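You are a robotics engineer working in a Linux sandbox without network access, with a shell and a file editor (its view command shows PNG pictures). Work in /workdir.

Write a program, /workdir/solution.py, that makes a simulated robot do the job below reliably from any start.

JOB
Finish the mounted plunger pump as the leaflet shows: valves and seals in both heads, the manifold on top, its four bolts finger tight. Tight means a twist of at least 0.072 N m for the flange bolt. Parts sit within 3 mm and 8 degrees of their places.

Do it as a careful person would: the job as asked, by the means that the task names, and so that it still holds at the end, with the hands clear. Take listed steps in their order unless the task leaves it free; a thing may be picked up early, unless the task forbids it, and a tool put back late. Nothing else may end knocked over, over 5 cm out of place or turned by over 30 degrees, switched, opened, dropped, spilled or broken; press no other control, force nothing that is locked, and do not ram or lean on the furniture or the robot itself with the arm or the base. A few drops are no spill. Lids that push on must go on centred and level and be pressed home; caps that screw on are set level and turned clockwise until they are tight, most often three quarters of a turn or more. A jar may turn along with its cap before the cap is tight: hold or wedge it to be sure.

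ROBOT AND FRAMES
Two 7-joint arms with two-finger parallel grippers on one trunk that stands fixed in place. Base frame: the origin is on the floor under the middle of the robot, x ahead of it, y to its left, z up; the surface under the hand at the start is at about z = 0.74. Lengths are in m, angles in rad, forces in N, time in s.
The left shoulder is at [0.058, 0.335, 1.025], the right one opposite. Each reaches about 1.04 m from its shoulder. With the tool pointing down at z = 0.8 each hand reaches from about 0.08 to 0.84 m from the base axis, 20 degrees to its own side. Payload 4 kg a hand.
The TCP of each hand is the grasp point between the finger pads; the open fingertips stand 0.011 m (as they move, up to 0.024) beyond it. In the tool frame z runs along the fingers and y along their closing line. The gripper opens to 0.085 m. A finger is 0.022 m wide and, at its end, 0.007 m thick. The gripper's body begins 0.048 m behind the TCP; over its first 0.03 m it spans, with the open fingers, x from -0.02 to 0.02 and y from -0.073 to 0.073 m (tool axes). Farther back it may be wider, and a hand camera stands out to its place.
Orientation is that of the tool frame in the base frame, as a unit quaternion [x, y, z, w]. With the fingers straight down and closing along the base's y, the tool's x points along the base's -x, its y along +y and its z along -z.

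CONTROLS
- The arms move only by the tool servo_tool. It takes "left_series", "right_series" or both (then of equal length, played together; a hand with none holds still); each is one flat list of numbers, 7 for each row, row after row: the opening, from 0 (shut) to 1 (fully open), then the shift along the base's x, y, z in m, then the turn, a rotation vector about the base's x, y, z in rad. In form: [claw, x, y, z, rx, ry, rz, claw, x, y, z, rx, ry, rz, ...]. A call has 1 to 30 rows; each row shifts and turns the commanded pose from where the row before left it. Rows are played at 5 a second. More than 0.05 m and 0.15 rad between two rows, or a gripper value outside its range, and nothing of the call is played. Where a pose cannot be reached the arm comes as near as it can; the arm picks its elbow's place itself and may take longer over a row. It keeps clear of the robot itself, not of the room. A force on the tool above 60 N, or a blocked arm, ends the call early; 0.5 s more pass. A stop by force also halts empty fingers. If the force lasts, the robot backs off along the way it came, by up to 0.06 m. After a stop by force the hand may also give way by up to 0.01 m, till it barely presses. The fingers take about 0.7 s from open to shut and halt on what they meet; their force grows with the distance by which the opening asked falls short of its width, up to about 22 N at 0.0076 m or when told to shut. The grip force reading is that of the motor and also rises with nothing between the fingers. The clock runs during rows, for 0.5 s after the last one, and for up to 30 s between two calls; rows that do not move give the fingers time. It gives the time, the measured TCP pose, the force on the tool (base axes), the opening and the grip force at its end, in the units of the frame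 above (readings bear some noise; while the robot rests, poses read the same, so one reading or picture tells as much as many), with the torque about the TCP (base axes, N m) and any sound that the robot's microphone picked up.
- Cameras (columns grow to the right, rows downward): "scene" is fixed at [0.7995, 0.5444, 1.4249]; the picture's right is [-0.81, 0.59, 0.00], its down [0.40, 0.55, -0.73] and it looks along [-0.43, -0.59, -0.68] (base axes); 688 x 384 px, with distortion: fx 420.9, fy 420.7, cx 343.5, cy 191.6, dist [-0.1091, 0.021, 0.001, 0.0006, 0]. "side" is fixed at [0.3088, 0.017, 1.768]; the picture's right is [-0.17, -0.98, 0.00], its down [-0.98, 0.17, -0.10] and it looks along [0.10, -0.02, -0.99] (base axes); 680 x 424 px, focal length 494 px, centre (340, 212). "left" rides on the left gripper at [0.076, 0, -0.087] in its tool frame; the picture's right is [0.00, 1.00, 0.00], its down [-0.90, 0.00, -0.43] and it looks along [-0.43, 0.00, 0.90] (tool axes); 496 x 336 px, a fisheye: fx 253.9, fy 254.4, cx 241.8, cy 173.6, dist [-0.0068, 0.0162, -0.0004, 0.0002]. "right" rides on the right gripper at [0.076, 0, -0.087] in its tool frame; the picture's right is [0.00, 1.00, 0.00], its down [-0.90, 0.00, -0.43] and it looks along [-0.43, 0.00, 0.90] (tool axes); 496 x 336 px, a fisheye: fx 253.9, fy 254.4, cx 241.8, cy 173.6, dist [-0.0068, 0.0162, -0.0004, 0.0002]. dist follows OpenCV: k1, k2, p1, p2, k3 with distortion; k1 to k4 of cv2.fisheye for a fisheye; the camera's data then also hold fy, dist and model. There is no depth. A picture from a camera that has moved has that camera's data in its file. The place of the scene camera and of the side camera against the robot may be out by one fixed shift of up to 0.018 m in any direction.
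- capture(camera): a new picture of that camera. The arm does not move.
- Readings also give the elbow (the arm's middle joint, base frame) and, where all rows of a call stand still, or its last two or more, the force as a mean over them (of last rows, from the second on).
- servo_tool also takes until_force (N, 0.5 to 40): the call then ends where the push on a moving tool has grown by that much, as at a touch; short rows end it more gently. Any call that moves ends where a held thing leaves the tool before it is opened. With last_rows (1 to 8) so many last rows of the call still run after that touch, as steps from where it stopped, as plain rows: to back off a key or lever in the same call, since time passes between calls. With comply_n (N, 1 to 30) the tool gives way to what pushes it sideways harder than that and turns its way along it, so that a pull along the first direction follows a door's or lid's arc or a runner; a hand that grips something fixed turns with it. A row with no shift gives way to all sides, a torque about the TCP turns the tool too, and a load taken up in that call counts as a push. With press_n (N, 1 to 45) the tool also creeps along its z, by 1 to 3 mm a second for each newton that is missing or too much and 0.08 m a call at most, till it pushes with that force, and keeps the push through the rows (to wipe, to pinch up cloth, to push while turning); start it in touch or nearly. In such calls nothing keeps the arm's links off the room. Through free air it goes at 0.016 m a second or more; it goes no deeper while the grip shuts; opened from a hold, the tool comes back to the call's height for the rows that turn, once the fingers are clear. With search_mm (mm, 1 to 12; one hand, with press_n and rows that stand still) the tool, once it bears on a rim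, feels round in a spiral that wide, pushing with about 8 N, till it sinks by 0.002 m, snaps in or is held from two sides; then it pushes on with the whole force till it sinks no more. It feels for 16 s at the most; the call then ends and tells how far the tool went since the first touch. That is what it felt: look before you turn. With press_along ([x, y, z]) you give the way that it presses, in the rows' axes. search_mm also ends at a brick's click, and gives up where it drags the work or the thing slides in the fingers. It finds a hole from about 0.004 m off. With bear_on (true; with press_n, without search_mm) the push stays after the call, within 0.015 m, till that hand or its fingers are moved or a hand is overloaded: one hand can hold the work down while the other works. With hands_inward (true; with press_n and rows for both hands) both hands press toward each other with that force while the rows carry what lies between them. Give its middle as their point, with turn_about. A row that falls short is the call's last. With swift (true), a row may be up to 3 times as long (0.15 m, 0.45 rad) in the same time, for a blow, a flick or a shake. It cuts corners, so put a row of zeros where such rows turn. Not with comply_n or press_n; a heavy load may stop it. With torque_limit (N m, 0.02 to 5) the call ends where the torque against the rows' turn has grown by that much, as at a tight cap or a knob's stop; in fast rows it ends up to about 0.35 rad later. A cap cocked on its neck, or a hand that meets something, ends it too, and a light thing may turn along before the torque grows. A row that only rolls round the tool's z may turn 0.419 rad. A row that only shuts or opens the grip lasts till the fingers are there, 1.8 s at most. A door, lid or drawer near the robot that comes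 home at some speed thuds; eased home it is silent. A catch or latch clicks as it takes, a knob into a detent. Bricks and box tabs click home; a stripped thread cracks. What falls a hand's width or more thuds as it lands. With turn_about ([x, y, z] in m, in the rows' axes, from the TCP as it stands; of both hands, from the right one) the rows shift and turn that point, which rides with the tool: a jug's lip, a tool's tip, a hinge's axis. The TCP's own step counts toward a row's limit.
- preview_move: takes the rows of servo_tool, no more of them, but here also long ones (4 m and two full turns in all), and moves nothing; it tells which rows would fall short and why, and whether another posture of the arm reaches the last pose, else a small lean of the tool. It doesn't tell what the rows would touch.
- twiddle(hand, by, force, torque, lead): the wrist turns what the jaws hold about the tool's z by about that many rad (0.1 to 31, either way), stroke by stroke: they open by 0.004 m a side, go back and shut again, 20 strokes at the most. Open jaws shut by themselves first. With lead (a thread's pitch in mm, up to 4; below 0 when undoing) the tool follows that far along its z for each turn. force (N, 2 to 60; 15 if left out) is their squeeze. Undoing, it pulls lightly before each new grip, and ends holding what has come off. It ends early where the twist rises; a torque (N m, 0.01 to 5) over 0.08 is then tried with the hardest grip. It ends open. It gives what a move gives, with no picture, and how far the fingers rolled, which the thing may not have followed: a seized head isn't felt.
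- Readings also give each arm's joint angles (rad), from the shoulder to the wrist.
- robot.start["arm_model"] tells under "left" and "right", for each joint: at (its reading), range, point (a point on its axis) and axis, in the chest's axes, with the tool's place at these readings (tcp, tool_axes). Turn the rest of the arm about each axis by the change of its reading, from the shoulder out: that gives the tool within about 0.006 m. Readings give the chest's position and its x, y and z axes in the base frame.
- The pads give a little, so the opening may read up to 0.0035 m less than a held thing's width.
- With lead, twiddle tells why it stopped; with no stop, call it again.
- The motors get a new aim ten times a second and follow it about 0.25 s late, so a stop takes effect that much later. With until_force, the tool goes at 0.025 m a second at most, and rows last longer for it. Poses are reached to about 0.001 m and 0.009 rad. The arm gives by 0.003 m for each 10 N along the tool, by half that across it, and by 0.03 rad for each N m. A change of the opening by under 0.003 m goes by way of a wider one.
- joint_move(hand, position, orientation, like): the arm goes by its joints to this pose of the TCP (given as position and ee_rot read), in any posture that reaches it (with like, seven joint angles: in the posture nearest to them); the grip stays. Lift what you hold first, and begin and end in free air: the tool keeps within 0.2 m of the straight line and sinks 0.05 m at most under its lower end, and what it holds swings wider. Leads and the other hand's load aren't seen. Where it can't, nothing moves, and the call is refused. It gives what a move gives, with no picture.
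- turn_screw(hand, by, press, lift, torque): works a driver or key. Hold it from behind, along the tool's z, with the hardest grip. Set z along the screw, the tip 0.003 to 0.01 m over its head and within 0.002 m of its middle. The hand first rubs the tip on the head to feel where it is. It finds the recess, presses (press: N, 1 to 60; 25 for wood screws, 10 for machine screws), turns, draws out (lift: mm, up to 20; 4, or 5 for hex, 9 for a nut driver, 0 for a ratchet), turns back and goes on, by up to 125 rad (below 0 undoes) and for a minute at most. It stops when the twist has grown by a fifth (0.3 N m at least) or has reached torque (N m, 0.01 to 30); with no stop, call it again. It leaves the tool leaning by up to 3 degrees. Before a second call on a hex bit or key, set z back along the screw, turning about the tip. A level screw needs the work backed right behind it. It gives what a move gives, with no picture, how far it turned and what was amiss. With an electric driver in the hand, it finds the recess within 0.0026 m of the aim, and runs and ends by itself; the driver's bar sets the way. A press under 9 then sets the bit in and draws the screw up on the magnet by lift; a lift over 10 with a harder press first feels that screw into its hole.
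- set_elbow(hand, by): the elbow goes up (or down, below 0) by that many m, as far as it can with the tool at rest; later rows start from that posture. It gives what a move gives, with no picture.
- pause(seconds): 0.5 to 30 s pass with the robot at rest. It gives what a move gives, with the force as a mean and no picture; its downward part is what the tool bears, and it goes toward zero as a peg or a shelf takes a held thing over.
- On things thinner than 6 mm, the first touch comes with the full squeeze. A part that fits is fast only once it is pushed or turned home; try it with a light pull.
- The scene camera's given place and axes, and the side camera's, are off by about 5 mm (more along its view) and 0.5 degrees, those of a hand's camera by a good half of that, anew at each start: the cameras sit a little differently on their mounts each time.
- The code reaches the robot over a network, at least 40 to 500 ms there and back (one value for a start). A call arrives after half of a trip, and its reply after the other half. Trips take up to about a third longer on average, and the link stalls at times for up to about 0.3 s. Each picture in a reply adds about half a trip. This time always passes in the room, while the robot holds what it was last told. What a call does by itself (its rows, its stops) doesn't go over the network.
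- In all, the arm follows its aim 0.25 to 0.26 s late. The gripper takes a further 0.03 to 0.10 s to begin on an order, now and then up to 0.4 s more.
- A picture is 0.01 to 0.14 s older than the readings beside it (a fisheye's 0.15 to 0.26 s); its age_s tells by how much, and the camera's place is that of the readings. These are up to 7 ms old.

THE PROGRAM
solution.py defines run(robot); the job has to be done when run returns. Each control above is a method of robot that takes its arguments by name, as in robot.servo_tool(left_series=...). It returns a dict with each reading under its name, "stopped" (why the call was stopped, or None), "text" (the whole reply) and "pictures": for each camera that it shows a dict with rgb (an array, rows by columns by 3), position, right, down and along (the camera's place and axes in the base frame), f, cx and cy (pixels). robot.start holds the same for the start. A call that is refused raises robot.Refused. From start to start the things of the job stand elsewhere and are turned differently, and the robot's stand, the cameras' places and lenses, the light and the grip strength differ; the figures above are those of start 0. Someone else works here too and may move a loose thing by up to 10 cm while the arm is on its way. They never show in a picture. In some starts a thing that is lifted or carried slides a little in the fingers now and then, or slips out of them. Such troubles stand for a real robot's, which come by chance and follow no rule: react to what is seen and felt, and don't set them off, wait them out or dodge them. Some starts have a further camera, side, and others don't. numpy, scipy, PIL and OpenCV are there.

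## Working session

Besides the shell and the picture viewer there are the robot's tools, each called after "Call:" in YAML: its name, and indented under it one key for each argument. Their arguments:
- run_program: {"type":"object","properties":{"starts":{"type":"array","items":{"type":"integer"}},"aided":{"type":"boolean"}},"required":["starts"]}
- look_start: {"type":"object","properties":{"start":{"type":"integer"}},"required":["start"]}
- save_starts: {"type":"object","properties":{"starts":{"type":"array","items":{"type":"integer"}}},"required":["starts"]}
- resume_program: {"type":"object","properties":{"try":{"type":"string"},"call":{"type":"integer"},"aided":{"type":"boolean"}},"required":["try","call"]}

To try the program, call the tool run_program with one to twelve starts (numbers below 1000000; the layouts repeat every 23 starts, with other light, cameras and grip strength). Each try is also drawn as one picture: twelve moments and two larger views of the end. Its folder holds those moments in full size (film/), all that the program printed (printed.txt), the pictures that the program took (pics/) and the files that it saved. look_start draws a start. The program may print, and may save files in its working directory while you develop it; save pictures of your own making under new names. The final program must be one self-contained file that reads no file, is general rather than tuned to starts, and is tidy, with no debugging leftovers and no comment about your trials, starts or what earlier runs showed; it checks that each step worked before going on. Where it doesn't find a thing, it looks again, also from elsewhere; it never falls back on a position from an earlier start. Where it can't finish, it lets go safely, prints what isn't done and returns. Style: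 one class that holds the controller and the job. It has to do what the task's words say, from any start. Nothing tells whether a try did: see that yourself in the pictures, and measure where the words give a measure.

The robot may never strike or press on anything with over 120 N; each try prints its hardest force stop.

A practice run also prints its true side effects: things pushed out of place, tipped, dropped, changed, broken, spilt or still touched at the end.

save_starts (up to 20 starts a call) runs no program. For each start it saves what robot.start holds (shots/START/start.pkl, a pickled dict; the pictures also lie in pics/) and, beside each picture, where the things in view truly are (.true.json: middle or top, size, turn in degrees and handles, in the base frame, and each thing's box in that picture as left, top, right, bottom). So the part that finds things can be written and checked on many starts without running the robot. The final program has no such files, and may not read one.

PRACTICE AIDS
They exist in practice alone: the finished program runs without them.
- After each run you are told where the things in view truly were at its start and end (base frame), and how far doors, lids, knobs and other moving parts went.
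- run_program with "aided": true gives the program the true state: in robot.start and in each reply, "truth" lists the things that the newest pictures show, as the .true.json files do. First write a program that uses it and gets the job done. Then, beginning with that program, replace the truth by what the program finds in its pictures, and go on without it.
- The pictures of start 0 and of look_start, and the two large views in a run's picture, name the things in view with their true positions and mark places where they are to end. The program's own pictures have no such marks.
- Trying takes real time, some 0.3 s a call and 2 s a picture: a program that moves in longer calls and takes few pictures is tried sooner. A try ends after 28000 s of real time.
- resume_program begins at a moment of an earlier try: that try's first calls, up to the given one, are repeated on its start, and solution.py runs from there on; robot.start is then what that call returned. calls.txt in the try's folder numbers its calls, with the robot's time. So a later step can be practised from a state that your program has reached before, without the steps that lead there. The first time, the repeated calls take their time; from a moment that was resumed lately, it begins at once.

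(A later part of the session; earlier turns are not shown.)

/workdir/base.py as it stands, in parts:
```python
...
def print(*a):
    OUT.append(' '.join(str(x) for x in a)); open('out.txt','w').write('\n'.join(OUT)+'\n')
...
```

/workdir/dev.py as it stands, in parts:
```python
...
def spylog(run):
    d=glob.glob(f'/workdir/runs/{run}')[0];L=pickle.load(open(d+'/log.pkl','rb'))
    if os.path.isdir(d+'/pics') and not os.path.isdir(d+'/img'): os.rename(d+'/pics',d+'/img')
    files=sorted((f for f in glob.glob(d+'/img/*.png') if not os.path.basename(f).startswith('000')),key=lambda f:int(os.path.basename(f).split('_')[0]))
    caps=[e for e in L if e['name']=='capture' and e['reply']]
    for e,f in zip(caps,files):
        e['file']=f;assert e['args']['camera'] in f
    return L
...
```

```bash
cd /workdir; for s in 238 241 237 240; do echo == $s; grep -v '#parts\|#pump\|#leaf\|# block\|# dish\|#manifold' runs/015_start$s/out.txt | tail -22 | cut -c1-200; done; cat lv.py
```

```text
== 238
[  328.1] #plan bolt 4.2 [ 0.542 -0.158  0.77  -2.26  -0.14 ] right t-0.140 t1.571 o0.005 d0.011 o0.027 c1.698
[  339.1] #at pick [-0.1  0.3  1.   1.1 -3.7] 0.0153
[  346.1] #insert [-0.2  1.1  0.2 -3.7 -1. ]
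[  353.6] #located manifold (array([ 0.3482, -0.0649,  0.7639,  3.096 ]), array([ 2.2, -0.4, -0.1]))
[  353.6] #plan manifold 0.39 [ 0.35  -0.027  0.75  -1.616  0.   ] right t0.000 t1.571 o-0.038 d0.014 o0.029 c0.000
[  361.3] #at pick [ 0.4 -0.4  0.3 -2.5 -0. ] 0.0148
[  373.1] #insert [ 0.1 -0.1 -0.1  3.3  4.2]
[  379.3] #touch -0.5
[  394.5] #touch -0.8
[  399.1] #seated [-0.6  1.2 -0.1  3.7]
[  410.6] #located bolt (array([ 0.5286, -0.2724,  0.7883,  0.7558]), array([0.1, 2.6, 0.3]))
[  410.6] #plan bolt 0.08 [ 0.529 -0.272  0.777 -3.957  0.   ] right t0.000 t1.571 o0.000 d0.011 o0.027 c0.000
[  418.1] #at pick [-0.2  0.4 -0.1 -1.4 -0.8] 0.0133
[  426.5] #insert [-0.7 -0.4 -0.2  1.7 -4. ]
[  432.2] #touch -0.2
[  444.9] #located bolt (array([ 0.5807, -0.2433,  0.7828,  0.4435]), array([ 0.7, -0.9,  0.8]))
[  444.9] #plan bolt 0.15 [ 0.581 -0.243  0.772 -4.269  0.   ] right t0.000 t1.571 o0.000 d0.011 o0.027 c0.000
[  453.8] #at pick [-0.1  0.7 -0.8  2.8  3.4] 0.0134
[  461.8] #insert [ 0.3 -1.1  0.4 -2.8 -8.9]
[  468.6] #touch -4.9
[  468.6] Trying again: the flange bolt is not in its seat.
[  470.2] Not finished: the right hand did not arrive (stopped in row 4 (right hand): the held thing left the tool; the commanded pose is now the measured one).
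== 241
[  384.8] #seated [1.  0.5 0.  6.1]
[  393.8] #located bolt (array([ 0.4138, -0.3061,  0.782 ,  0.2822]), array([ 0.6, -0.1,  0. ]))
[  393.8] #plan bolt 0.1 [ 0.414 -0.306  0.771 -1.289  0.   ] right t0.000 t1.571 o0.000 d0.011 o0.027 c0.000
[  400.7] #at pick [-0.4  0.5  0.2 -1.2 -2. ] 0.0129
[  407.5] #insert [-1.9 -0.7 -0.5  6.3  2.8]
[  412.8] #touch 0.1
[  422.4] #located bolt (array([ 0.3525, -0.4183,  0.7825,  0.4037]), array([ 0.5, -0.7,  0.5]))
[  422.4] #plan bolt 0.11 [ 0.352 -0.418  0.771 -1.167  0.   ] right t0.000 t1.571 o0.000 d0.011 o0.027 c0.000
[  429.4] #at pick [ 0.5  0.2 -0.1  0.5  2.2] 0.0133
[  435.6] #insert [-1.7 -0.6 -0.2 -3.7  2.1]
[  441.0] #touch -0.2
[  447.7] #located bolt (array([ 0.4629, -0.3127,  0.7815,  0.2616]), array([-0.7, -0.7, -0.5]))
[  447.7] #plan bolt 0.21 [ 0.463 -0.313  0.77  -0.262  0.   ] right t0.000 t1.571 o0.000 d0.011 o0.027 c0.000
[  457.5] #at pick [ 0.4 -0.7  0.5  1.3 -0. ] 0.0131
[  464.8] #insert [ 0.9 -0.  21.4  2.3 -6.5]
[  477.8] #search [-0.3 -0.1 -2.  -7.7  5.8] ): it sank and bears again, or is held from two sides; the com
[  483.1] #touch -0.2
[  491.0] #located bolt (array([ 0.5771, -0.2243,  0.7824,  0.0562]), array([0.7, 0.1, 0.4]))
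[  491.0] #plan bolt 2.74 [ 0.577 -0.224  0.771 -0.38  -0.262] right t-0.262 t1.571 o0.000 d0.011 o0.027 c1.309
[  501.8] #at pick [-0.3  0.1  0.7  0.7 -1.6] 0.0127
[  508.4] #insert [ 0.3  0.  -0.1  1.8 -1.5]
[  512.2] Not finished: the right hand did not arrive (stopped in row 4 (right hand): the held thing left the tool; the commanded pose is now the measured one).
== 237
[  236.9] #located seal (array([ 0.5949,  0.27  ,  0.7558, -0.    ]), array([ 0.5,  1.2, -0.2]))
[  236.9] #plan seal 2.15 [ 0.595  0.27   0.75   2.182 -0.14 ] left t-0.140 t1.571 o0.000 d0.005 o0.039 c0.698
[  245.4] #at pick [-0.4  0.3 -0.2 -1.2 -1. ] 0.0246
[  252.2] #insert [-0.4  0.1 -0.8 -0.8 -1. ]
[  264.8] #touch -0.3
[  277.4] #located seal (array([5.982e-01, 3.161e-01, 7.565e-01, 1.000e-04]), array([0.2, 1.7, 0.5]))
[  277.4] #plan seal 1.25 [0.598 0.316 0.751 0.524 0.   ] left t0.000 t1.571 o0.000 d0.005 o0.039 c0.000
[  287.0] #at pick [ 0.  -0.4  0.2  0.2 -3.9] 0.0247
[  292.6] #insert [-0.  -0.3 -0.5  1.4  4.9]
[  299.3] #touch -0.1
[  309.9] #located manifold (array([ 0.3934,  0.0385,  0.7639, -0.015 ]), array([ 0.9,  1. , -0.1]))
[  309.9] #plan manifold 0.16 [3.930e-01 1.000e-03 7.500e-01 1.556e+00 0.000e+00] left t0.000 t1.571 o-0.038 d0.014 o0.029 c0.000
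[  317.0] #at pick [-0.5  0.4  1.   0.9 -1.4] 0.0148
[  324.2] #insert [ 0.4  0.   2.5  2.  -8.5]
[  336.9] #touch -0.5
[  351.1] #touch -0.7
[  355.2] #seated [ 0.1 -0.4 -0.3  1.9]
[  365.8] #located bolt (array([ 0.4703, -0.3607,  0.7813,  0.6823]), array([-1.7, -0.7, -0.7]))
[  365.8] #plan bolt 0.1 [ 0.47  -0.361  0.77  -2.983  0.   ] right t0.000 t1.571 o0.000 d0.011 o0.027 c0.000
[  372.8] #at pick [ 0.9 -0.6  0.1  1.4 -1.7] 0.0132
[  381.3] #insert [-1.4 -0.4 -1.3  3.7  6.2]
[  385.5] Not finished: the right hand did not arrive (stopped in row 6 (right hand): the held thing left the tool; the commanded pose is now the measured one).
== 240
[  284.0] #plan seal 1.09 [0.532 0.272 0.751 4.101 0.   ] left t0.000 t1.571 o0.000 d0.005 o0.039 c0.000
[  292.4] #at pick [ 0.3  0.1 -0.8 -3.9  1.8] 0.0255
[  299.1] #insert [ 2.3 -0.7  7.  -0.2 -3.6]
[  304.7] #search [ 0.8 -0.8 -1.   1.6 -1.8] : it sank and bears again, or is held from two sides; the comm
[  311.0] #touch -0.1
[  332.9] #located manifold (array([ 0.4255, -0.0754,  0.7639, -0.1601]), array([-0. ,  1.1, -0.1]))
[  332.9] #plan manifold 1.08 [ 0.416 -0.133  0.75  -1.731  0.   ] right t0.000 t-1.571 o0.058 d0.014 o0.029 c0.400
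[  343.7] #at pick [ 0.7 -0.1 -0.7  2.9  5.4] 0.0144
[  346.2] #slid [-0.02478612 -0.00326315  0.        ] [ 0.40083348 -0.07869093  0.76394631 -0.16011863]
[  354.1] #located manifold (array([ 0.4011, -0.0785,  0.7639, -0.1604]), array([ 0.3,  0.2, -0.1]))
[  354.1] #plan manifold 0.2 [ 0.395 -0.116  0.75  -1.731  0.   ] right t0.000 t-1.571 o0.038 d0.014 o0.029 c0.000
[  362.6] #at pick [-1.5 -0.8  1.2  1.8  1.3] 0.0147
[  369.6] #insert [ 0.3 -1.3  4.7 -2.2 -0. ]
[  382.0] #search [-0.4 -2.  -0.1 -2.2 -9.9] ): it sank and bears again, or is held from two sides; the com
[  388.6] #touch -1.0
[  399.9] #touch -0.9
[  404.4] #seated [-1.  -1.9 -0.2 -1. ]
[  411.6] #located bolt (array([ 0.321 , -0.2369,  0.782 ,  0.6818]), array([-1. ,  0.7, -0. ]))
[  411.6] #plan bolt 0.1 [ 0.321 -0.237  0.771 -1.936  0.   ] right t0.000 t1.571 o0.000 d0.011 o0.027 c0.000
[  419.3] #at pick [-0.7  0.4 -0.2  2.8  2.2] 0.0134
[  426.8] #insert [-0.  -0.7  0.4  5.3 -0.5]
[  430.8] Not finished: the right hand did not arrive (stopped in row 3 (right hand): the held thing left the tool; the commanded pose is now the measured one).
import sys,dev,numpy as np
from scipy.spatial.transform import Rotation
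np.set_printoptions(precision=1,suppress=True,linewidth=250)
def tip(r,h):
    A=Rotation.from_quat(r[h+'_ee_rot']).as_matrix();return np.array(r[h+'_position'])+.024*A[:,2],np.degrees([np.arctan2(-A[0,1],A[1,1]),np.arctan2(-A[2,0],-A[2,2])])
def view(run,t0,t1,name=None):
    L=dev.spylog(run);t=0;last=None
    for e in L:
        r=e['reply'] or {};t=r.get('time_s',t);a=e['args']
        h=a.get('camera') or a.get('hand') or ('left' if 'left_series' in a else 'right')
        if 'time_s' in r: last=r
        if not t0<=t<=t1: continue
        p,o=tip(last,h);s=f"{e['n']} {t:.1f} {e.get('who','')[:26]} {h[0]}"
        if e['name']!='capture':
            s+=f" n{len(a.get(h+'_series',[]))//7} {p*1000} {o} w{r[h+'_grip_width']*1000:.1f} g{r[h+'_grasp_force']:.0f} F{np.array(r[h+'_wrist_force'])} T{np.array(r[h+'_wrist_torque'])*100} {(r['stopped'] or '')[8:62]}"
            s+=''.join(' |'+l for l in r['text'].split('\n') if 'sound' in l or 'heard' in l)
        T=[x for x in r.get('truth') or [] if (name in x['name'] if name else x['size'][0]<.03)]
        if T:
            x=min(T,key=lambda x:np.linalg.norm(np.array(x['centre'])-p));s+=f" || {x['name'][:5]} {(np.array(x['centre'])*1000).round().astype(int)} y{x['yaw']:.0f} t{x['tilt']}"
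        print(s)
if __name__=='__main__': view(sys.argv[1],float(sys.argv[2]),float(sys.argv[3]),*sys.argv[4:])
```

```bash
cd /workdir; python lv.py 015_start238 453 471 bolt; echo; python lv.py 015_start241 501 516 bolt; echo; python lv.py 015_start237 372 390 bolt; echo; python lv.py 015_start240 419 435 bolt
```

```text
231 453.8 still<set_opening<pick<car r n1 [ 580.6 -242.6  771. ] [115.6   0.2] w13.4 g36 F[0.  0.1 0.3] T[ 4.  0. -2.]  || flang [ 581 -243  761] y-63 t1
232 453.8 capture<pick<carry<fit<ass r || flang [ 581 -243  761] y-63 t1
233 458.9 move<glide<travel<lower<in r n19 [ 548.  -118.4  886.5] [119.9  -0.1] w13.4 g37 F[-0.4 -0.2  0.1] T[ 1.  1. -2.]  || flang [ 548 -119  877] y-59 t1
234 458.9 capture<lower<insert<carry r || flang [ 548 -119  877] y-59 t1
235 461.8 move<feel<lower<insert<car r n9 [ 547.3 -119.5  850.6] [119.8  -0.5] w13.4 g36 F[-0.3 -0.3 -1.2] T[ 4.  3. -1.] in row 9 (right hand): the force on the tool changed b || flang [ 548 -121  841] y-60 t0
236 463.0 still<set_opening<release< r n1 [ 547.6 -120.1  852.4] [119.8  -0.5] w18.6 g0 F[0.3 0.2 0.3] T[-4. -2. -1.]  || flang [ 548 -121  841] y-61 t0
237 464.5 move<glide<hover<touch<ins r n3 [ 547.4 -120.2  857. ] [119.8  -0.5] w18.6 g0 F[-0.2  0.3  0.2] T[-2. -3. -1.]  || flang [ 548 -121  841] y-61 t0
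238 466.7 move<glide<travel<hover<to r n6 [ 547.7 -118.5  874. ] [119.8  -0. ] w13.3 g37 F[ 0.  -1.7  0.4] T[0. 2. 5.]  || flang [ 548 -119  858] y-60 t0
239 468.6 move<feel<touch<inspect<fi r n5 [ 547.4 -119.7  857.1] [119.8   0.1] w13.3 g37 F[-0.2 -0.2 -0.7] T[ 3.  2. -2.] in row 5 (right hand): the force on the tool changed b || flang [ 548 -121  841] y-60 t0
240 470.2 move<glide<travel<park<sur r n13 [ 512.9 -180.9  881. ] [121.8   0.2] w0.0 g30 F[ 1.5 -1.3  0.2] T[6. 7. 0.] in row 4 (right hand): the held thing left the tool; t || flang [ 548 -121  841] y-62 t0

259 501.8 still<set_opening<pick<car r n1 [ 576.8 -224.2  772.1] [-21.7 -15.1] w12.7 g26 F[1.1 0.4 0.3] T[1. 0. 2.]  || flang [ 576 -224  761] y98 t1
260 501.8 capture<pick<carry<fit<ass r || flang [ 576 -224  761] y98 t1
261 505.8 move<glide<travel<lower<in r n15 [498.3  21.6 888.4] [-19.9 -15.1] w12.7 g26 F[ 0.6  0.4 -0.7] T[-2.  0.  1.]  || flang [498  22 878] y100 t1
262 505.8 capture<lower<insert<carry r || flang [498  22 878] y100 t1
263 508.4 move<feel<lower<insert<car r n9 [498.5  20.9 851.6] [-19.9 -15.1] w12.7 g26 F[ 0.2  1.6 -0.5] T[-2. -2. -2.]  || flang [498  21 841] y100 t0
264 509.5 still<set_opening<release< r n1 [498.1  20.7 851.6] [-19.9 -15.1] w18.8 g0 F[-0.2 -0.6 -0.4] T[ 3. -3. -2.]  || flang [498  21 841] y100 t0
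265 510.9 move<glide<hover<touch<ins r n3 [498.1  20.7 860.1] [-19.9 -15. ] w18.8 g0 F[-0.9 -0.2 -0.7] T[-3.  1.  2.]  || flang [498  21 841] y100 t0
266 512.2 move<glide<travel<hover<to r n4 [498.4  22.7 874.1] [-19.6  -0.1] w0.0 g21 F[-1.1  0.  -0.1] T[6. 1. 3.] in row 4 (right hand): the held thing left the tool; t || flang [498  21 841] y99 t0
267 515.9 move<glide<travel<park r n15 [ 349.6 -450.1  979.4] [-51.4  -0.1] w0.0 g21 F[0.1 0.6 0.1] T[-3. -1.  1.]  || drill [ 455 -400  754] y-90 t0

200 372.8 still<set_opening<pick<car r n1 [ 471.2 -361.3  770.4] [-170.8   -0.1] w13.2 g21 F[-0.1 -0.8  0.5] T[-2.  1.  0.]  || flang [ 471 -361  761] y-110 t0
201 372.8 capture<pick<carry<fit<ass r || flang [ 471 -361  761] y-110 t0
202 378.5 move<glide<travel<lower<in r n24 [ 651.9 -121.   886.8] [-170.2   -0. ] w13.2 g20 F[ 0.3  0.1 -0.9] T[2. 0. 2.]  || flang [ 652 -121  878] y-109 t0
203 378.5 capture<lower<insert<carry r || flang [ 652 -121  878] y-109 t0
204 381.3 move<feel<lower<insert<car r n9 [ 652.  -120.8  849.8] [-169.8    0.4] w13.0 g21 F[-1.  -1.3  0.8] T[-1. -4. -1.] in row 9 (right hand): the force on the tool changed b || flang [ 652 -121  841] y-109 t0
205 382.3 still<set_opening<release< r n1 [ 652.  -120.8  849.9] [-169.8    0.4] w18.8 g0 F[0.3 0.  0.2] T[1. 0. 1.]  || flang [ 652 -121  841] y-109 t0
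206 383.7 move<glide<hover<touch<ins r n3 [ 652.5 -120.4  856.8] [-169.8    0.4] w18.8 g0 F[-0.2 -1.   0.4] T[ 1. -2.  0.]  || flang [ 652 -121  841] y-109 t0
207 385.5 move<glide<travel<hover<to r n6 [ 653.9 -119.9  878.1] [-169.8   -0.4] w0.1 g17 F[0.1 0.5 0. ] T[ 1.  1. -2.] in row 6 (right hand): the held thing left the tool; t || flang [ 652 -121  841] y-110 t0
208 389.0 move<glide<travel<park r n14 [ 350.2 -451.4  980.6] [-169.8    0.1] w0.1 g17 F[0.  0.  1.3] T[ 0.  1. -2.]  || drill [ 555 -300  754] y-90 t0

209 419.3 still<set_opening<pick<car r n1 [ 320.3 -236.5  770.8] [-110.8    0.1] w13.4 g29 F[0.2 0.2 1. ] T[ 2. -4.  0.]  || flang [ 321 -236  761] y-110 t1
210 419.3 capture<pick<carry<fit<ass r || flang [ 321 -236  761] y-110 t1
211 423.9 move<glide<travel<lower<in r n17 [ 601.3 -172.2  887.1] [-110.2    0.1] w13.4 g29 F[-0.6 -0.2  0.1] T[2. 1. 1.]  || flang [ 602 -172  877] y-110 t1
212 423.9 capture<lower<insert<carry r || flang [ 602 -172  878] y-110 t1
213 426.8 move<feel<lower<insert<car r n9 [ 600.3 -173.6  851.2] [-109.7   -0. ] w12.6 g29 F[0.3 0.9 1. ] T[ 2. -4. -1.]  || flang [ 601 -173  842] y-109 t1
214 427.9 still<set_opening<release< r n1 [ 600.  -174.4  850.6] [-109.7   -0. ] w18.9 g0 F[-1.  -0.1 -0.5] T[2. 1. 4.]  || flang [ 602 -171  841] y-109 t0
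215 429.4 move<glide<hover<touch<ins r n3 [ 600.8 -174.5  857.3] [-109.7   -0.1] w18.9 g0 F[0.3 0.1 0.4] T[ 3. -3. -1.]  || flang [ 602 -171  841] y-109 t0
216 430.8 move<glide<travel<hover<to r n3 [ 602.  -172.1  876.9] [-109.7   -0.1] w0.2 g24 F[ 0.4 -0.1  0.1] T[ 0. -1. -1.] in row 3 (right hand): the held thing left the tool; t || flang [ 602 -171  841] y-110 t0
217 434.0 move<glide<travel<park r n12 [ 348.9 -451.3  979.5] [-109.5   -0.3] w0.2 g23 F[0.  0.1 0.3] T[-1. -5. -2.]  || flang [ 390 -341  761] y-118 t0
```

```bash
cd /workdir; for s in 244 247; do echo == $s; grep -v '#parts\|#pump\|#leaf\|# block\|# dish\|#manifold' runs/015_start$s/out.txt | cut -c1-170; done
```

```text
== 244
[  115.7] #located blue (array([ 0.4027,  0.1522,  0.7597, -0.    ]), array([ 0.3, -0.2, -0.3]))
[  115.7] #plan blue 0.08 [ 0.403  0.152  0.75  -1.745  0.   ] right t0.000 t1.571 o0.000 d0.010 o0.029 c0.000
[  125.0] #at pick [-0.6  0.7  0.5  0.4  1.8] 0.0151
[  133.3] #insert [ 0.2  1.1  0.3  0.7 -1.5]
[  139.8] #touch -0.2
[  142.3] #blue 1.0
[  152.9] #located blue (array([ 0.7147,  0.2101,  0.7597, -0.    ]), array([ 1.5,  0.1, -0.3]))
[  152.9] #plan blue 0.08 [0.715 0.21  0.75  1.571 0.   ] left t0.000 t1.571 o0.000 d0.010 o0.029 c0.000
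[  163.3] #at pick [-0.   0.5  0.5  0.  -0. ] 0.0149
[  169.9] #insert [-0.1 -0.4  0.4 -1.  -0. ]
[  176.2] #touch -0.1
[  178.8] #blue 1.0
[  184.7] #located white (array([ 6.113e-01,  2.515e-01,  7.592e-01, -1.000e-04]), array([1.3, 0.7, 0.2]))
[  184.7] #plan white 0.78 [ 0.611  0.252  0.75   1.571 -0.14 ] left t-0.140 t1.571 o0.000 d0.009 o0.031 c0.698
[  194.1] #at pick [-0.1 -1.  -0.9 -0.2 -3.4] 0.0166
[  202.6] #insert [ 0.4 -0.3 -0.7 -1.   0.8]
[  215.0] #touch -0.3
[  227.9] #located white (array([ 0.7559,  0.3139,  0.7592, -0.    ]), array([1.9, 0.7, 0.2]))
[  227.9] #plan white 0.87 [ 0.756  0.314  0.75   2.094 -0.14 ] left t-0.140 t1.571 o0.000 d0.009 o0.031 c0.698
[  237.9] #at pick [-0.2 -0.3  0.5 -3.1  2.3] 0.0167
[  244.1] #insert [ 0.1  0.8 -0.4  3.5 -0.9]
[  251.3] #touch -0.1
[  260.8] #located seal (array([ 0.5131,  0.3415,  0.755 , -0.    ]), array([ 0.3,  0.7, -1. ]))
[  260.8] #plan seal 2.23 [0.513 0.342 0.75  2.094 0.14 ] left t0.140 t1.571 o0.000 d0.005 o0.039 c0.698
[  271.2] #at pick [-0.1 -0.6  0.5  1.8  8.1] 0.0238
[  279.7] #insert [ 0.9 -0.7  0.2 -3.4  1.7]
[  293.9] #touch -0.2
[  305.1] #located seal (array([5.230e-01, 3.857e-01, 7.559e-01, 1.000e-04]), array([-0.6,  1.7, -0.1]))
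[  305.1] #plan seal 1.1 [0.523 0.386 0.75  0.436 0.   ] left t0.000 t1.571 o0.000 d0.005 o0.039 c0.000
[  314.7] #at pick [ 0.2 -2.3  0.1 -0.8 -6.7] 0.0244
[  321.8] #insert [ 1.3 -0.5  8.  -2.3  0.3]
[  328.4] #search [-0.7 -0.3 -1.2 -2.3  0.3] : it sank and bears again, or is held from two sides; the comm
[  336.2] #touch -0.1
[  355.3] #located manifold (array([ 0.5842, -0.0825,  0.7646, -1.4111]), array([1.2, 1.5, 0.6]))
[  355.3] Trying again: the manifold cannot be reached.
[  423.8] #located manifold (array([ 0.5842, -0.0827,  0.764 , -1.4126]), array([1.2, 1.3, 0. ]))
[  423.8] #plan manifold 1.99 [ 0.527 -0.092  0.75   0.158  0.   ] right t0.000 t1.571 o-0.058 d0.014 o0.029 c0.400
[  433.7] #at pick [ 1.6  0.4  1.   4.  -6.3] 0.0148
[  438.7] #slid [-0.01552914 -0.05795555  0.        ] [ 0.56838678 -0.14026623  0.76402854 -1.41262198]
[  452.7] #located manifold (array([ 0.5688, -0.1394,  0.764 , -1.408 ]), array([0.4, 0.9, 0. ]))
[  452.7] #plan manifold 0.33 [ 0.531 -0.146  0.75  -2.979  0.   ] right t0.000 t-1.571 o0.038 d0.014 o0.029 c0.000
[  462.0] #at pick [ 0.9  0.1  0.9 -2.7 -3.8] 0.0148
[  471.0] #insert [ 1.1  0.6  4.   1.8 -4.2]
[  482.9] #search [ 0.8  0.5 -0.1 10.4 21.3] ): it sank and bears again, or is held from two sides; the com
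[  490.2] #touch -0.7
[  509.0] #touch -0.8
[  513.9] #seated [-0.2  1.7 -0.3  7.5]
[  524.5] #located bolt (array([ 0.4548, -0.3253,  0.7818,  0.3367]), array([ 0.8, -1.3, -0.2]))
[  524.5] #plan bolt 0.1 [ 0.455 -0.325  0.771 -1.234  0.   ] right t0.000 t1.571 o0.000 d0.011 o0.027 c0.000
[  533.3] #at pick [-2.  -0.7 -0.6 -1.3 -0. ] 0.0131
[  543.6] #insert [-0.6 -1.  -1.2  3.6 -1.6]
[  550.5] #touch -5.7
[  550.5] Trying again: the flange bolt is not in its seat.
[  553.5] Not finished: the right hand did not arrive (stopped in row 11 (right hand): the held thing left the tool; the commanded pose is now the measured one).
== 247
[  104.9] #located blue (array([ 0.4714,  0.5038,  0.7595, -0.    ]), array([ 0.6,  2.2, -0.5]))
[  104.9] #plan blue 0.08 [0.471 0.504 0.749 1.745 0.   ] left t0.000 t1.571 o0.000 d0.010 o0.029 c0.000
[  112.6] #at pick [ 0.5  0.1 -0.9 -3.2 -0.2] 0.0146
[  121.2] #insert [-0.3  0.1 -0.6  2.7  4.6]
[  126.5] #touch -0.3
[  129.0] #blue 1.0
[  138.5] #located blue (array([ 0.6854,  0.2531,  0.7599, -0.    ]), array([ 1. ,  1.1, -0.1]))
[  138.5] #plan blue 0.56 [0.685 0.253 0.75  0.436 0.   ] left t0.000 t1.571 o0.000 d0.010 o0.029 c0.000
[  149.2] #at pick [-0.4 -0.   0.5  3.2  1.5] 0.015
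[  154.5] #insert [-0.3  0.3  0.1 -5.8 -0.5]
[  160.5] #touch -0.2
[  162.8] #blue 1.0
[  167.9] #located white (array([ 0.5224,  0.4394,  0.7637, -0.    ]), array([-0. , -1. ,  0.7]))
[  167.9] #plan white 0.08 [0.522 0.439 0.754 0.524 0.   ] left t0.000 t1.571 o0.000 d0.009 o0.031 c0.000
[  175.6] #at pick [-0.   0.6 -0.3  0.4 -2.4] 0.0171
[  183.7] #insert [ 0.4 -0.2  0.8  2.5  2.5]
[  189.2] #touch -0.3
[  196.1] #located white (array([ 0.3848,  0.3999,  0.7592, -0.    ]), array([1.6, 1.5, 0.2]))
[  196.1] #plan white 0.08 [0.385 0.4   0.75  0.524 0.   ] left t0.000 t1.571 o0.000 d0.009 o0.031 c0.000
[  203.9] #at pick [-0.3 -0.7 -0.7 -6.   2.4] 0.0167
[  209.6] #insert [ 0.5  0.1  0.   2.5 -3.3]
[  215.2] #touch -0.3
[  222.4] #located seal (array([ 5.948e-01,  4.107e-01,  7.554e-01, -1.000e-04]), array([ 0.4,  1.5, -0.6]))
[  222.4] #plan seal 1.39 [0.595 0.411 0.75  0.96  0.   ] left t0.000 t1.571 o0.000 d0.005 o0.039 c0.000
[  230.6] #at pick [ 0.1 -0.4 -0.2 -3.9  0. ] 0.0241
[  237.7] #insert [-0.2 -0.6  0.4 -1.5 -4.5]
[  244.3] #touch 0.0
[  251.5] #located seal (array([0.602 , 0.365 , 0.7557, 0.0008]), array([ 0.4,  1.4, -0.3]))
[  251.5] #plan seal 1.1 [0.602 0.365 0.75  2.706 0.   ] left t0.000 t1.571 o0.000 d0.005 o0.039 c0.000
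[  259.7] #at pick [ 0.1  0.2  0.4 -2.1 -3.9] 0.0247
[  265.3] #insert [ 0.7 -0.9  5.3  1.9 -1.9]
[  272.4] #search [ -1.2  -0.5  -0.8  14.5 -13. ] : it sank and bears again, or is held from two sides; the comm
[  279.6] #touch -0.3
[  291.1] #located block (array([ 5.548e-01, -1.992e-01,  7.680e-01,  5.000e-04]), array([0.3, 0.3, 0. ]))
[  310.4] #located bolt (array([0.6796, 0.0133, 0.7824, 0.8789]), array([ 0. , -1.1,  0.4]))
[  310.4] #plan bolt 6.08 [ 0.68   0.013  0.776  1.402 -0.14 ] left t-0.140 t1.571 o0.000 d0.006 o0.021 c2.648
[  318.5] #at pick [-0.   0.4 -0.5  2.2  3.1] 0.0129
[  327.3] #insert [ 0.4  0.4  0.2  2.9 -0.9]
[  347.1] #located manifold (array([0.477 , 0.0805, 0.7641, 3.6539]), array([ 0.5, -0.5,  0.1]))
[  347.1] #plan manifold 1.85 [0.436 0.153 0.75  2.083 0.   ] left t0.000 t-1.571 o0.083 d0.014 o0.029 c0.900
[  357.3] #at pick [ 0.8  0.1 -0.1 -2.1  0.3] 0.0167
[  361.0] #slid [-0.03965779 -0.00522105  0.        ] [0.4378083  0.07547244 0.76406335 3.65389498]
[  370.3] #located manifold (array([0.4391, 0.0762, 0.7641, 3.657 ]), array([1.3, 0.8, 0.1]))
[  370.3] #plan manifold 0.45 [0.42  0.109 0.75  2.086 0.   ] left t0.000 t-1.571 o0.038 d0.014 o0.029 c0.000
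[  378.3] #at pick [ 0.1  0.1 -0.2 -0.8 -0. ] 0.0147
[  388.6] #insert [-0.1  0.5  4.6  0.2  2.8]
[  397.7] #search [ 2.  -1.4 -0.1 -6.9 19.8] : it sank and bears again, or is held from two sides; the comm
[  403.5] #touch -1.0
[  413.8] #touch -0.8
[  418.1] #seated [ 2.6 -0.2 -0.3  0.4]
[  427.3] #located bolt (array([ 0.578 , -0.318 ,  0.7818,  0.5174]), array([ 0.4, -1.2, -0.2]))
[  427.3] #plan bolt 0.45 [ 0.578 -0.318  0.771 -1.053  0.   ] right t0.000 t1.571 o0.000 d0.011 o0.027 c0.000
[  434.7] #at pick [ 0.2  0.2 -0.9  1.7 -1. ] 0.0127
[  443.1] #insert [-2.9 -0.4 -0.7  4.5 -6.9]
[  448.6] #touch -0.3
[  455.7] #located bolt (array([ 0.5311, -0.1752,  0.7887,  0.8713]), array([0.3, 0. , 0.7]))
[  455.7] #plan bolt 0.06 [ 0.531 -0.175  0.778 -0.7    0.   ] right t0.000 t1.571 o0.000 d0.011 o0.027 c0.000
[  462.3] #at pick [-0.6  0.6  0.3 -5.4  4. ] 0.0131
[  468.9] #insert [-2.6 -0.2  0.1  2.2 -8.6]
[  475.6] #touch -5.2
[  475.6] Trying again: the flange bolt is not in its seat.
[  477.6] Not finished: the right hand did not arrive (stopped in row 7 (right hand): the held thing left the tool; the commanded pose is now the measured one).
```

```bash
cd /workdir; for s in 232 242 249 248 233; do echo == $s; grep -v '#parts\|#pump\|#leaf\|# block\|# dish\|#manifold\|^ ' runs/015_start$s/out.txt | tail -7| cut -c1-170; done; echo == 245;  grep -v '#parts\|#pump\|#leaf\|# block\|# dish\|#manifold' runs/015_start245/out.txt | tail -32| cut -c1-170; grep -h "Trying" runs/015_*/out.txt
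```

```text
== 232
[  312.3] #located seal (array([ 0.679 ,  0.2906,  0.7558, -0.0012]), array([-0.6,  2.6, -0.2]))
[  312.3] #plan seal 1.23 [0.679 0.291 0.75  0.522 0.   ] left t0.000 t1.571 o0.000 d0.005 o0.039 c0.000
[  322.7] #at pick [ 0.4  0.5  0.3 -4.8 -1.4] 0.0243
[  329.4] #insert [0.5 0.2 5.7 4.9 4.4]
[  347.6] Traceback (most recent call last):
TypeError: 'NoneType' object is not subscriptable

== 242
[  267.2] #located seal (array([ 6.312e-01,  3.482e-01,  7.559e-01, -1.000e-04]), array([ 0.8,  1.4, -0.1]))
[  267.2] #plan seal 1.1 [0.631 0.348 0.75  3.927 0.   ] left t0.000 t1.571 o0.000 d0.005 o0.039 c0.000
[  274.8] #at pick [-1.5 -0.2  0.3  5.  -0.8] 0.0245
[  280.6] #insert [-0.1  0.3  6.2  0.3 -3.6]
[  298.6] Traceback (most recent call last):
TypeError: 'NoneType' object is not subscriptable

== 249
[  422.0] #located bolt (array([ 0.5298, -0.2738,  0.7882,  0.7845]), array([0.4, 1.7, 0.2]))
[  422.0] #plan bolt 0.09 [ 0.53  -0.274  0.777 -1.833  0.   ] right t0.000 t1.571 o0.000 d0.011 o0.027 c0.000
[  428.6] #at pick [ 0.3  1.6  1.1 -1.1 -2.8] 0.0132
[  433.9] #insert [ 2.4 -0.2 24.6  0.9  1.6]
[  454.6] Traceback (most recent call last):
TypeError: 'NoneType' object is not subscriptable

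== 248
[  395.5] #touch -0.9
[  400.1] #seated [ 0.5  0.2 -0.2 -3.2]
[  411.1] #located bolt (array([ 0.4881, -0.4775,  0.7821,  0.564 ]), array([-0.7,  0.1,  0.1]))
[  411.1] #plan bolt 0.11 [ 0.488 -0.478  0.771 -2.054  0.   ] right t0.000 t1.571 o0.000 d0.011 o0.027 c0.000
[  419.1] #at pick [-1.   0.7  0.6 -1.  -2.4] 0.013
[  428.3] #insert [-0.6 -0.2 -0.7 -2.7  3. ]
[  433.1] Not finished: the right hand did not arrive (stopped in row 6 (right hand): the held thing left the tool; the commanded pose is now the measured one).
== 233
[  471.2] #insert [-0.4 -0.3 -0.7 -1.9 -1.8]
[  476.5] #touch -0.3
[  485.8] #located bolt (array([0.5655, 0.1348, 0.7823, 0.1272]), array([-0.1, -0.8,  0.3]))
[  485.8] #plan bolt 0.12 [0.565 0.135 0.771 2.745 0.   ] left t0.000 t1.571 o0.000 d0.011 o0.027 c0.000
[  494.4] #at pick [-0.3  0.1 -0.3 -4.2  2. ] 0.0129
[  501.6] #insert [-0.1  0.8 -0.2  1.3  2.3]
[  505.9] Not finished: the left hand did not arrive (stopped in row 6 (left hand): the held thing left the tool; the commanded pose is now the measured one).
== 245
[  294.8] #at pick [0.4 1.1 0.5 0.3 5.4] 0.0249
[  300.8] #insert [ 0.6  1.2 10.4  3.1  0.5]
[  310.7] #search [-2.   0.1  9.1 -3.3  9.5] : it sank and bears again, or is held from two sides; the comm
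[  315.0] #insert [-0.2 -0.7  1.   5.   6.8]
[  322.0] #touch -0.2
[  332.8] #located manifold (array([0.4216, 0.063 , 0.764 , 3.2508]), array([-0.9, -0. , -0. ]))
[  332.8] #plan manifold 0.49 [0.417 0.101 0.75  1.68  0.   ] left t0.000 t-1.571 o0.038 d0.014 o0.029 c0.000
[  341.4] #at pick [ 1.1 -1.  -1.1  3.9 -0. ] 0.0147
[  353.1] #insert [ 0.6 -0.3 -0.1  4.   4.3]
[  360.3] #touch -0.7
[  371.2] #touch -0.8
[  375.6] #seated [ 0.6 -1.6  1.4  2.9]
[  387.1] #located bolt (array([ 0.4815, -0.1635,  0.7816,  0.447 ]), array([-2.5, -3.9, -0.4]))
[  387.1] #plan bolt 0.32 [ 0.481 -0.164  0.771 -1.124  0.   ] right t0.000 t1.571 o0.000 d0.011 o0.027 c0.000
[  395.1] #at pick [-0.3 -1.5 -0.5 -0.6 -1.7] 0.0133
[  403.6] #insert [ 0.5 -0.7 -1.4 -6.4 -0. ]
[  410.3] #touch -4.7
[  410.3] Trying again: the flange bolt is not in its seat.
[  557.3] #located bolt None
[  559.6] #located bolt (array([ 0.3484, -0.4478,  0.7804,  0.6303]), array([-2.4, -3.8, -1.6]))
[  559.6] #plan bolt 0.31 [ 0.348 -0.448  0.769 -1.988  0.   ] right t0.000 t1.571 o0.000 d0.011 o0.027 c0.000
[  567.7] #at pick [ 0.2  0.2  0.4  1.1 -0.5] 0.013
[  577.0] #insert [-0.4  2.1 23.6 -1.9 -2.8]
[  583.4] #search [-1.1 -2.7 -2.  -1.9 -0.5] ): it sank and bears again, or is held from two sides; the com
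[  589.4] #touch -4.5
[  589.4] Trying again: the flange bolt is not in its seat.
[  731.4] #located bolt (array([ 0.6573, -0.1237,  0.7815,  0.6834]), array([-1.9, -1.3, -0.5]))
[  731.4] #plan bolt 0.37 [ 0.657 -0.124  0.771 -4.029  0.   ] right t0.000 t1.571 o0.000 d0.011 o0.027 c0.000
[  740.0] #at pick [-0.8 -1.   0.4 -1.5 -1.8] 0.0129
[  747.7] #insert [-0.3 -0.9  0.2  3.5  4.5]
[  752.3] Not finished: the right hand did not arrive (out of reach).
[  754.6] The hand is not clear: the right hand did not arrive (stopped in row 8 (right hand): the held thing left the tool; the commanded pose is now the measured one).
[  120.8] Trying again: the blue suction valve has been moved.
[  468.6] Trying again: the flange bolt is not in its seat.
[  355.3] Trying again: the manifold cannot be reached.
[  550.5] Trying again: the flange bolt is not in its seat.
[  410.3] Trying again: the flange bolt is not in its seat.
[  589.4] Trying again: the flange bolt is not in its seat.
[  475.6] Trying again: the flange bolt is not in its seat.
```

```bash
cd /workdir; python lv.py 015_start232 322 350 seal; echo;  python lv.py 015_start242 274 300 seal; echo; python lv.py 015_start249 428 456 bolt; echo;  python lv.py 015_start245 294 323 seal; python - <<'E'
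import dev
for r in ('015_start232','015_start249'):
    L=dev.spylog(r);print(L[-1]['args'],L[-1]['reply']['text'][:900])
E
grep -h "#insert\|#search" runs/015_*/out.txt | wc -l; for d in runs/015_*; do awk '/#plan/{k=$4=="#plan"?$5:$4; if($2=="#plan")k=$3; if($3=="#plan")k=$4} /#insert/{print k, $0}' $d/out.txt; done | sed 's/\[ *[0-9.]*\] #insert//' | tr -d '[]' | awk '{n[$1]++; if($4>2.5)m[$1]++} END{for(k in n)print k,n[k],m[k]}'
```

```text
153 322.7 still<set_opening<pick<car l n1 [679.3 291.  750.6] [29.7 -0.1] w24.3 g38 F[ 0.6 -1.   0.1] T[-2. -3.  0.]  || black [679 291 754] y-102 t1
154 322.7 capture<pick<carry<fit<ass l || black [679 291 754] y-102 t1
155 327.0 move<glide<travel<lower<in l n15 [623.5  71.7 844.5] [30.3  0.1] w24.3 g38 F[ 0.6 -0.1  0. ] T[ 4.  0. -1.]  || black [623  71 848] y-102 t1
156 327.0 capture<lower<insert<carry l || black [623  71 848] y-102 t1
157 329.4 move<feel<lower<insert<car l n6 [625.5  71.6 827.7] [30.3  0.3] w24.3 g38 F[0.  0.4 0.2] T[ 2.  2. -2.] in row 6 (left hand): the force on the tool changed by || black [625  71 832] y-102 t1
158 347.6 still<insert<carry<fit<ass l n3 [626.5  71.1 821. ] [29.3 -0.2] w24.3 g38 F[-2.8  0.5  4.7] T[13. 11. -3.]  || black [626  71 825] y-103 t1

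153 274.8 still<set_opening<pick<car l n1 [629.8 348.  750.7] [-134.7   -0. ] w24.5 g34 F[ 0.6 -0.2  0.1] T[ 2.  0. -1.]  || black [631 349 755] y-80 t2
154 274.8 capture<pick<carry<fit<ass l || black [631 349 755] y-80 t2
155 278.7 move<glide<travel<lower<in l n15 [622.  120.2 843.3] [-130.5    0.4] w24.5 g34 F[ 0.4 -0.5 -0.8] T[-1. -1.  1.]  || black [623 121 847] y-76 t2
156 278.7 capture<lower<insert<carry l || black [623 121 847] y-76 t2
157 280.6 move<feel<lower<insert<car l n6 [624.1 119.8 828.2] [-129.9   -0.2] w24.5 g33 F[-0.1  0.6  0. ] T[-1.  2.  0.] in row 6 (left hand): the force on the tool changed by || black [625 121 832] y-75 t2
158 298.6 still<insert<carry<fit<ass l n3 [624.7 120.8 820.7] [-130.1    0.2] w24.5 g34 F[-5.4 -1.9  6.2] T[-4.  9.  2.]  || black [626 122 825] y-76 t2

233 428.6 still<set_opening<pick<car r n1 [ 530.  -272.1  778.3] [-105.1   -0.2] w13.2 g41 F[ 0.6 -0.3 -0.1] T[ 0. -2.  0.]  || flang [ 529 -274  767] y135 t2
234 428.6 capture<pick<carry<fit<ass r || flang [ 529 -274  767] y135 t2
235 432.2 move<glide<travel<lower<in r n13 [ 552.6 -121.6  889.3] [-110.     0.1] w13.2 g41 F[ 0.   0.1 -0.2] T[ 1.  4. -3.]  || flang [ 552 -123  878] y130 t1
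236 432.2 capture<lower<insert<carry r || flang [ 552 -124  878] y130 t1
237 433.9 move<feel<lower<insert<car r n9 [ 551.3 -121.   876.7] [-110.     0.1] w13.2 g41 F[-0.2 -0.5  0.5] T[ 3. -4.  2.] in row 5 (right hand): the force on the tool changed b || flang [ 551 -123  866] y130 t1
238 454.6 still<insert<carry<fit<ass r n3 [ 549.  -118.9  851.4] [-110.1    0.3] w12.8 g40 F[-0.2 -0.7  4.7] T[ 1.  3. -2.]  || flang [ 548 -121  841] y130 t0

149 294.8 still<set_opening<pick<car l n1 [534.8 391.  751.7] [30.   0.3] w24.9 g38 F[-0.1  0.4  0.2] T[-5.  1. -3.]  || black [534 391 754] y-95 t1
150 294.8 capture<pick<carry<fit<ass l || black [534 391 754] y-95 t1
151 298.8 move<glide<travel<lower<in l n14 [626.  223.5 843.2] [30.4 -0.1] w24.9 g38 F[0.4 1.4 0. ] T[ 1. -3.  1.]  || black [625 223 845] y-94 t1
152 298.8 capture<lower<insert<carry l || black [625 223 845] y-94 t1
153 300.8 move<feel<lower<insert<car l n6 [625.  223.9 832.4] [30.3  0. ] w24.9 g38 F[-0.9  0.   1. ] T[0. 1. 0.] in row 5 (left hand): the force on the tool changed by || black [625 223 834] y-95 t1
154 310.7 still<insert<carry<fit<ass l n3 [622.4 222.8 831.1] [29.9  0.5] w24.9 g39 F[ 1.6 -0.3 -0.2] T[ 0. -7. -3.] in row 3 (left hand): it sank and bears again, or is h || black [622 223 833] y-95 t2
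155 312.7 move<glide<travel<lower<in l n6 [624.4 223.1 844. ] [29.8 -0.3] w24.9 g38 F[-0.1 -0.8 -0.1] T[-1. -2.  2.]  || black [624 223 846] y-95 t1
156 312.7 capture<lower<insert<carry l || black [624 223 846] y-95 t1
157 315.0 move<feel<lower<insert<car l n6 [624.2 222.  823. ] [30.4  0.4] w24.9 g38 F[ 1.5 -1.1  0.3] T[-1. -8.  2.]  || black [624 222 825] y-95 t1
158 316.1 still<set_opening<release< l n1 [624.1 222.1 823.1] [30.4  0.4] w31.1 g0 F[0.2 0.8 0.2] T[ 2.  0. -4.]  || black [624 222 823] y-98 t0
159 317.6 move<glide<hover<touch<ins l n3 [624.2 222.1 844.4] [30.4  0.5] w31.1 g0 F[-0.2 -0.5  0. ] T[ 3.  0. -1.]  || black [624 222 823] y-98 t0
160 320.0 move<glide<travel<hover<to l n8 [623.7 222.6 842.8] [70.5  0.2] w21.7 g0 F[ 0.6  0.5 -0.7] T[-1. -2. -1.]  || black [624 222 823] y-98 t0
161 322.0 move<feel<touch<inspect<fi l n6 [623.9 222.4 825.8] [70.5 -0.4] w21.7 g0 F[ 0.4 -0.1  1.1] T[ 2. -2.  5.] in row 6 (left hand): the force on the tool changed by || black [624 222 824] y-98 t1
{'left_series': [0.0, 0, 0, 0, 0, 0, 0, 0.0, 0, 0, 0, 0, 0, 0, 0.0, 0, 0, 0, 0, 0, 0], 'press_n': 4, 'search_mm': 3, 'press_along': [0, 0, -1]} left joints allow a turn about the tool's z of: [1.222, -5.76]
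the left tool went since the first touch: [0.0008, -0.0003, 0.0]
{'right_series': [0.0, 0, 0, 0, 0, 0, 0, 0.0, 0, 0, 0, 0, 0, 0, 0.0, 0, 0, 0, 0, 0, 0], 'press_n': 4, 'search_mm': 3, 'press_along': [0, 0, -1]} right joints allow a turn about the tool's z of: [4.712, -2.967]
the right tool went since the first touch: [0.0003, 0.0003, -0.0001]
130
white 24 4
bolt 23 3
seal 25 10
manifold 10 4
blue 24 3
```

```bash
cd /workdir; ls runs/015_start241 runs/015_start241/film; cat runs/015_start241/printed.txt; tail -3 runs/015_start241/calls.txt | cut -c1-300; du -sh runs; df -h /workdir | tail -1; cat dev.py; sed -n 292,304p job.py
```

```text
runs/015_start241:
calls.txt
film
film.png
img
log.pkl
out.txt
printed.txt
solution.py

runs/015_start241/film:
00_0s.png
01_19s.png
02_48s.png
03_66s.png
04_121s.png
05_143s.png
06_189s.png
07_236s.png
08_294s.png
09_356s.png
10_446s.png
11_516s.png
[  512.2] Not finished: the right hand did not arrive (stopped in row 4 (right hand): the held thing left the tool; the commanded pose is now the measured one).
265 510.9 s servo_tool
266 512.2 s servo_tool
267 515.9 s servo_tool
759M	runs
/dev/vda        252G  2.3G   79G   3% /
import json,glob,numpy as np,cv2,os
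from PIL import Image
from scipy.spatial.transform import Rotation as Rot
class V:
    def __init__(s,d,rgb=None):
        s.rgb=d['rgb'] if rgb is None else rgb
        s.p=np.array(d['position'],float)
        R=np.array([d['right'],d['down'],d['along']],float).T
        u,_,vt=np.linalg.svd(R); s.R=u@vt
        s.f=np.array([d['f'],d.get('fy',d['f'])]); s.c=np.array([d['cx'],d['cy']])
        s.k=np.array(d.get('dist',[0]*5),float); s.model=d.get('model','pin')
    def proj(s,P):
        q=(np.asarray(P,float)-s.p)@s.R
        if s.model=='fisheye':
            r=np.hypot(q[...,0],q[...,1])+1e-12; t=np.arctan2(r,q[...,2]); t2=t*t;k=s.k
            td=t*(1+t2*(k[0]+t2*(k[1]+t2*(k[2]+t2*k[3]))))
            return q[...,:2]*(td/r)[...,None]*s.f+s.c
        x=q[...,0]/q[...,2];y=q[...,1]/q[...,2];r2=x*x+y*y;k=s.k
        g=1+r2*(k[0]+r2*(k[1]+r2*k[4]))
        return np.stack([x*g+2*k[2]*x*y+k[3]*(r2+2*x*x),y*g+k[2]*(r2+2*y*y)+2*k[3]*x*y],-1)*s.f+s.c
    def ray(s,uv):
        m=(np.asarray(uv,float)-s.c)/s.f
        td=np.linalg.norm(m,axis=-1)+1e-12;t=td.copy();k=s.k
        for _ in range(8):
            t2=t*t;t=td/(1+t2*(k[0]+t2*(k[1]+t2*(k[2]+t2*k[3]))))
        q=np.concatenate([m*(np.sin(t)/td)[...,None],np.cos(t)[...,None]],-1)
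        return q@s.R.T
    def hit(s,uv,z):
        d=s.ray(uv); return s.p+d*((z-s.p[2])/d[...,2])[...,None]
    def ortho(s,c,half,res,z=None,yaw=0,interp=cv2.INTER_CUBIC):
        # picture: rows along +x, columns along +y
        half=np.broadcast_to(half,2)
        a=np.arange(-half[0],half[0]+1e-9,res);b=np.arange(-half[1],half[1]+1e-9,res)
        A,B=np.meshgrid(a,b,indexing='ij');cs,sn=np.cos(yaw),np.sin(yaw)
        P=np.stack([c[0]+cs*A-sn*B,c[1]+sn*A+cs*B,np.full_like(A,c[2] if z is None else z)],-1)
        uv=s.proj(P).astype(np.float32)
        return cv2.remap(s.rgb,uv[...,0],uv[...,1],interp)
def load(f):
    f=f.replace('.png','').replace('.json','')
    v=V(json.load(open(f+'.json')),np.array(Image.open(f+'.png').convert('RGB')));v.name=f;return v
def tri(vs,uvs):
    A=np.zeros((3,3));b=np.zeros(3)
    for v,uv in zip(vs,uvs):
        d=v.ray(uv);M=np.eye(3)-np.outer(d,d);A+=M;b+=M@v.p
    P=np.linalg.solve(A,b);return P,[np.round(v.proj(P)-uv,1) for v,uv in zip(vs,uvs)]
def show(ims,cols,sc=1,out='/tmp/a.png',labels=None):
    ims=[cv2.resize(np.ascontiguousarray(i if i.ndim==3 else np.dstack([i]*3)).astype(np.uint8),None,fx=sc,fy=sc,interpolation=cv2.INTER_CUBIC if sc>1 else cv2.INTER_AREA) for i in ims]
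    w=max(i.shape[1] for i in ims)+2;h=max(i.shape[0] for i in ims)+2
    m=np.zeros((h*((len(ims)+cols-1)//cols),w*min(cols,len(ims)),3),np.uint8)
    for k,i in enumerate(ims):
        if labels: cv2.putText(i,str(labels[k]),(3,13),0,0.45,(0,255,255),1)
        m[h*(k//cols):h*(k//cols)+i.shape[0],w*(k%cols):w*(k%cols)+i.shape[1]]=i
    Image.fromarray(m).save(out)
import pickle
def loadlog(run):
    L=pickle.load(open(glob.glob(f'runs/{run}*/log.pkl')[0],'rb'));out=[]
    for e in L:
        v=V(e['pic']);v.name=e['name'];v.cam=e['cam'];v.st=e['st'];v.d=e['pic'];out.append(v)
    return out
def ll(run):
    out=[]
    for e in pickle.load(open(f'runs/{run}/log.pkl','rb')):
        v=V(e['pic']);v.name=e['name'];v.cam=e['cam'];v.st=e['st'];v.d=e['pic'];out.append(v)
    return out
def spylog(run):
    d=glob.glob(f'/workdir/runs/{run}')[0];L=pickle.load(open(d+'/log.pkl','rb'))
    if os.path.isdir(d+'/pics') and not os.path.isdir(d+'/img'): os.rename(d+'/pics',d+'/img')
    files=sorted((f for f in glob.glob(d+'/img/*.png') if not os.path.basename(f).startswith('000')),key=lambda f:int(os.path.basename(f).split('_')[0]))
    caps=[e for e in L if e['name']=='capture' and e['reply']]
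    for e,f in zip(caps,files):
        e['file']=f;assert e['args']['camera'] in f
    return L
def pic(e):
    p=dict(e['reply']['pictures'][e['args']['camera']]);p['rgb']=np.array(Image.open(e['file']).convert('RGB'));return p
def caps(run): return [e for e in spylog(run) if 'file' in e]
            if thing.kind == "manifold":
                for side in (1, -1):
                    end = thing.pose[:3] + turned([0, side * HEAD_OFFSET, 0], thing.pose[3])
                    views.append(self.look(hand, end, yaw, views[-2:-1], farther=0.03))
                pose = locate_manifold(self.mounted(views), thing.pose, 0.0003)
            else:
                for _ in range(1 if views else 2):
                    views.append(self.look(hand, thing.pose, yaw, views, maps=maps))
                pose = (locate_block(self.mounted(views), thing.pose) if thing.kind == "block"
                        else locate_part(self.mounted(views), thing.kind, thing.pose, 0.012, maps[0]))
            print('#located', thing.kind, None if pose is None else (pose.round(4), ((pose - thing.pose)[:3] * 1000).round(1)))
            if pose is not None:
                thing.pose = pose
```

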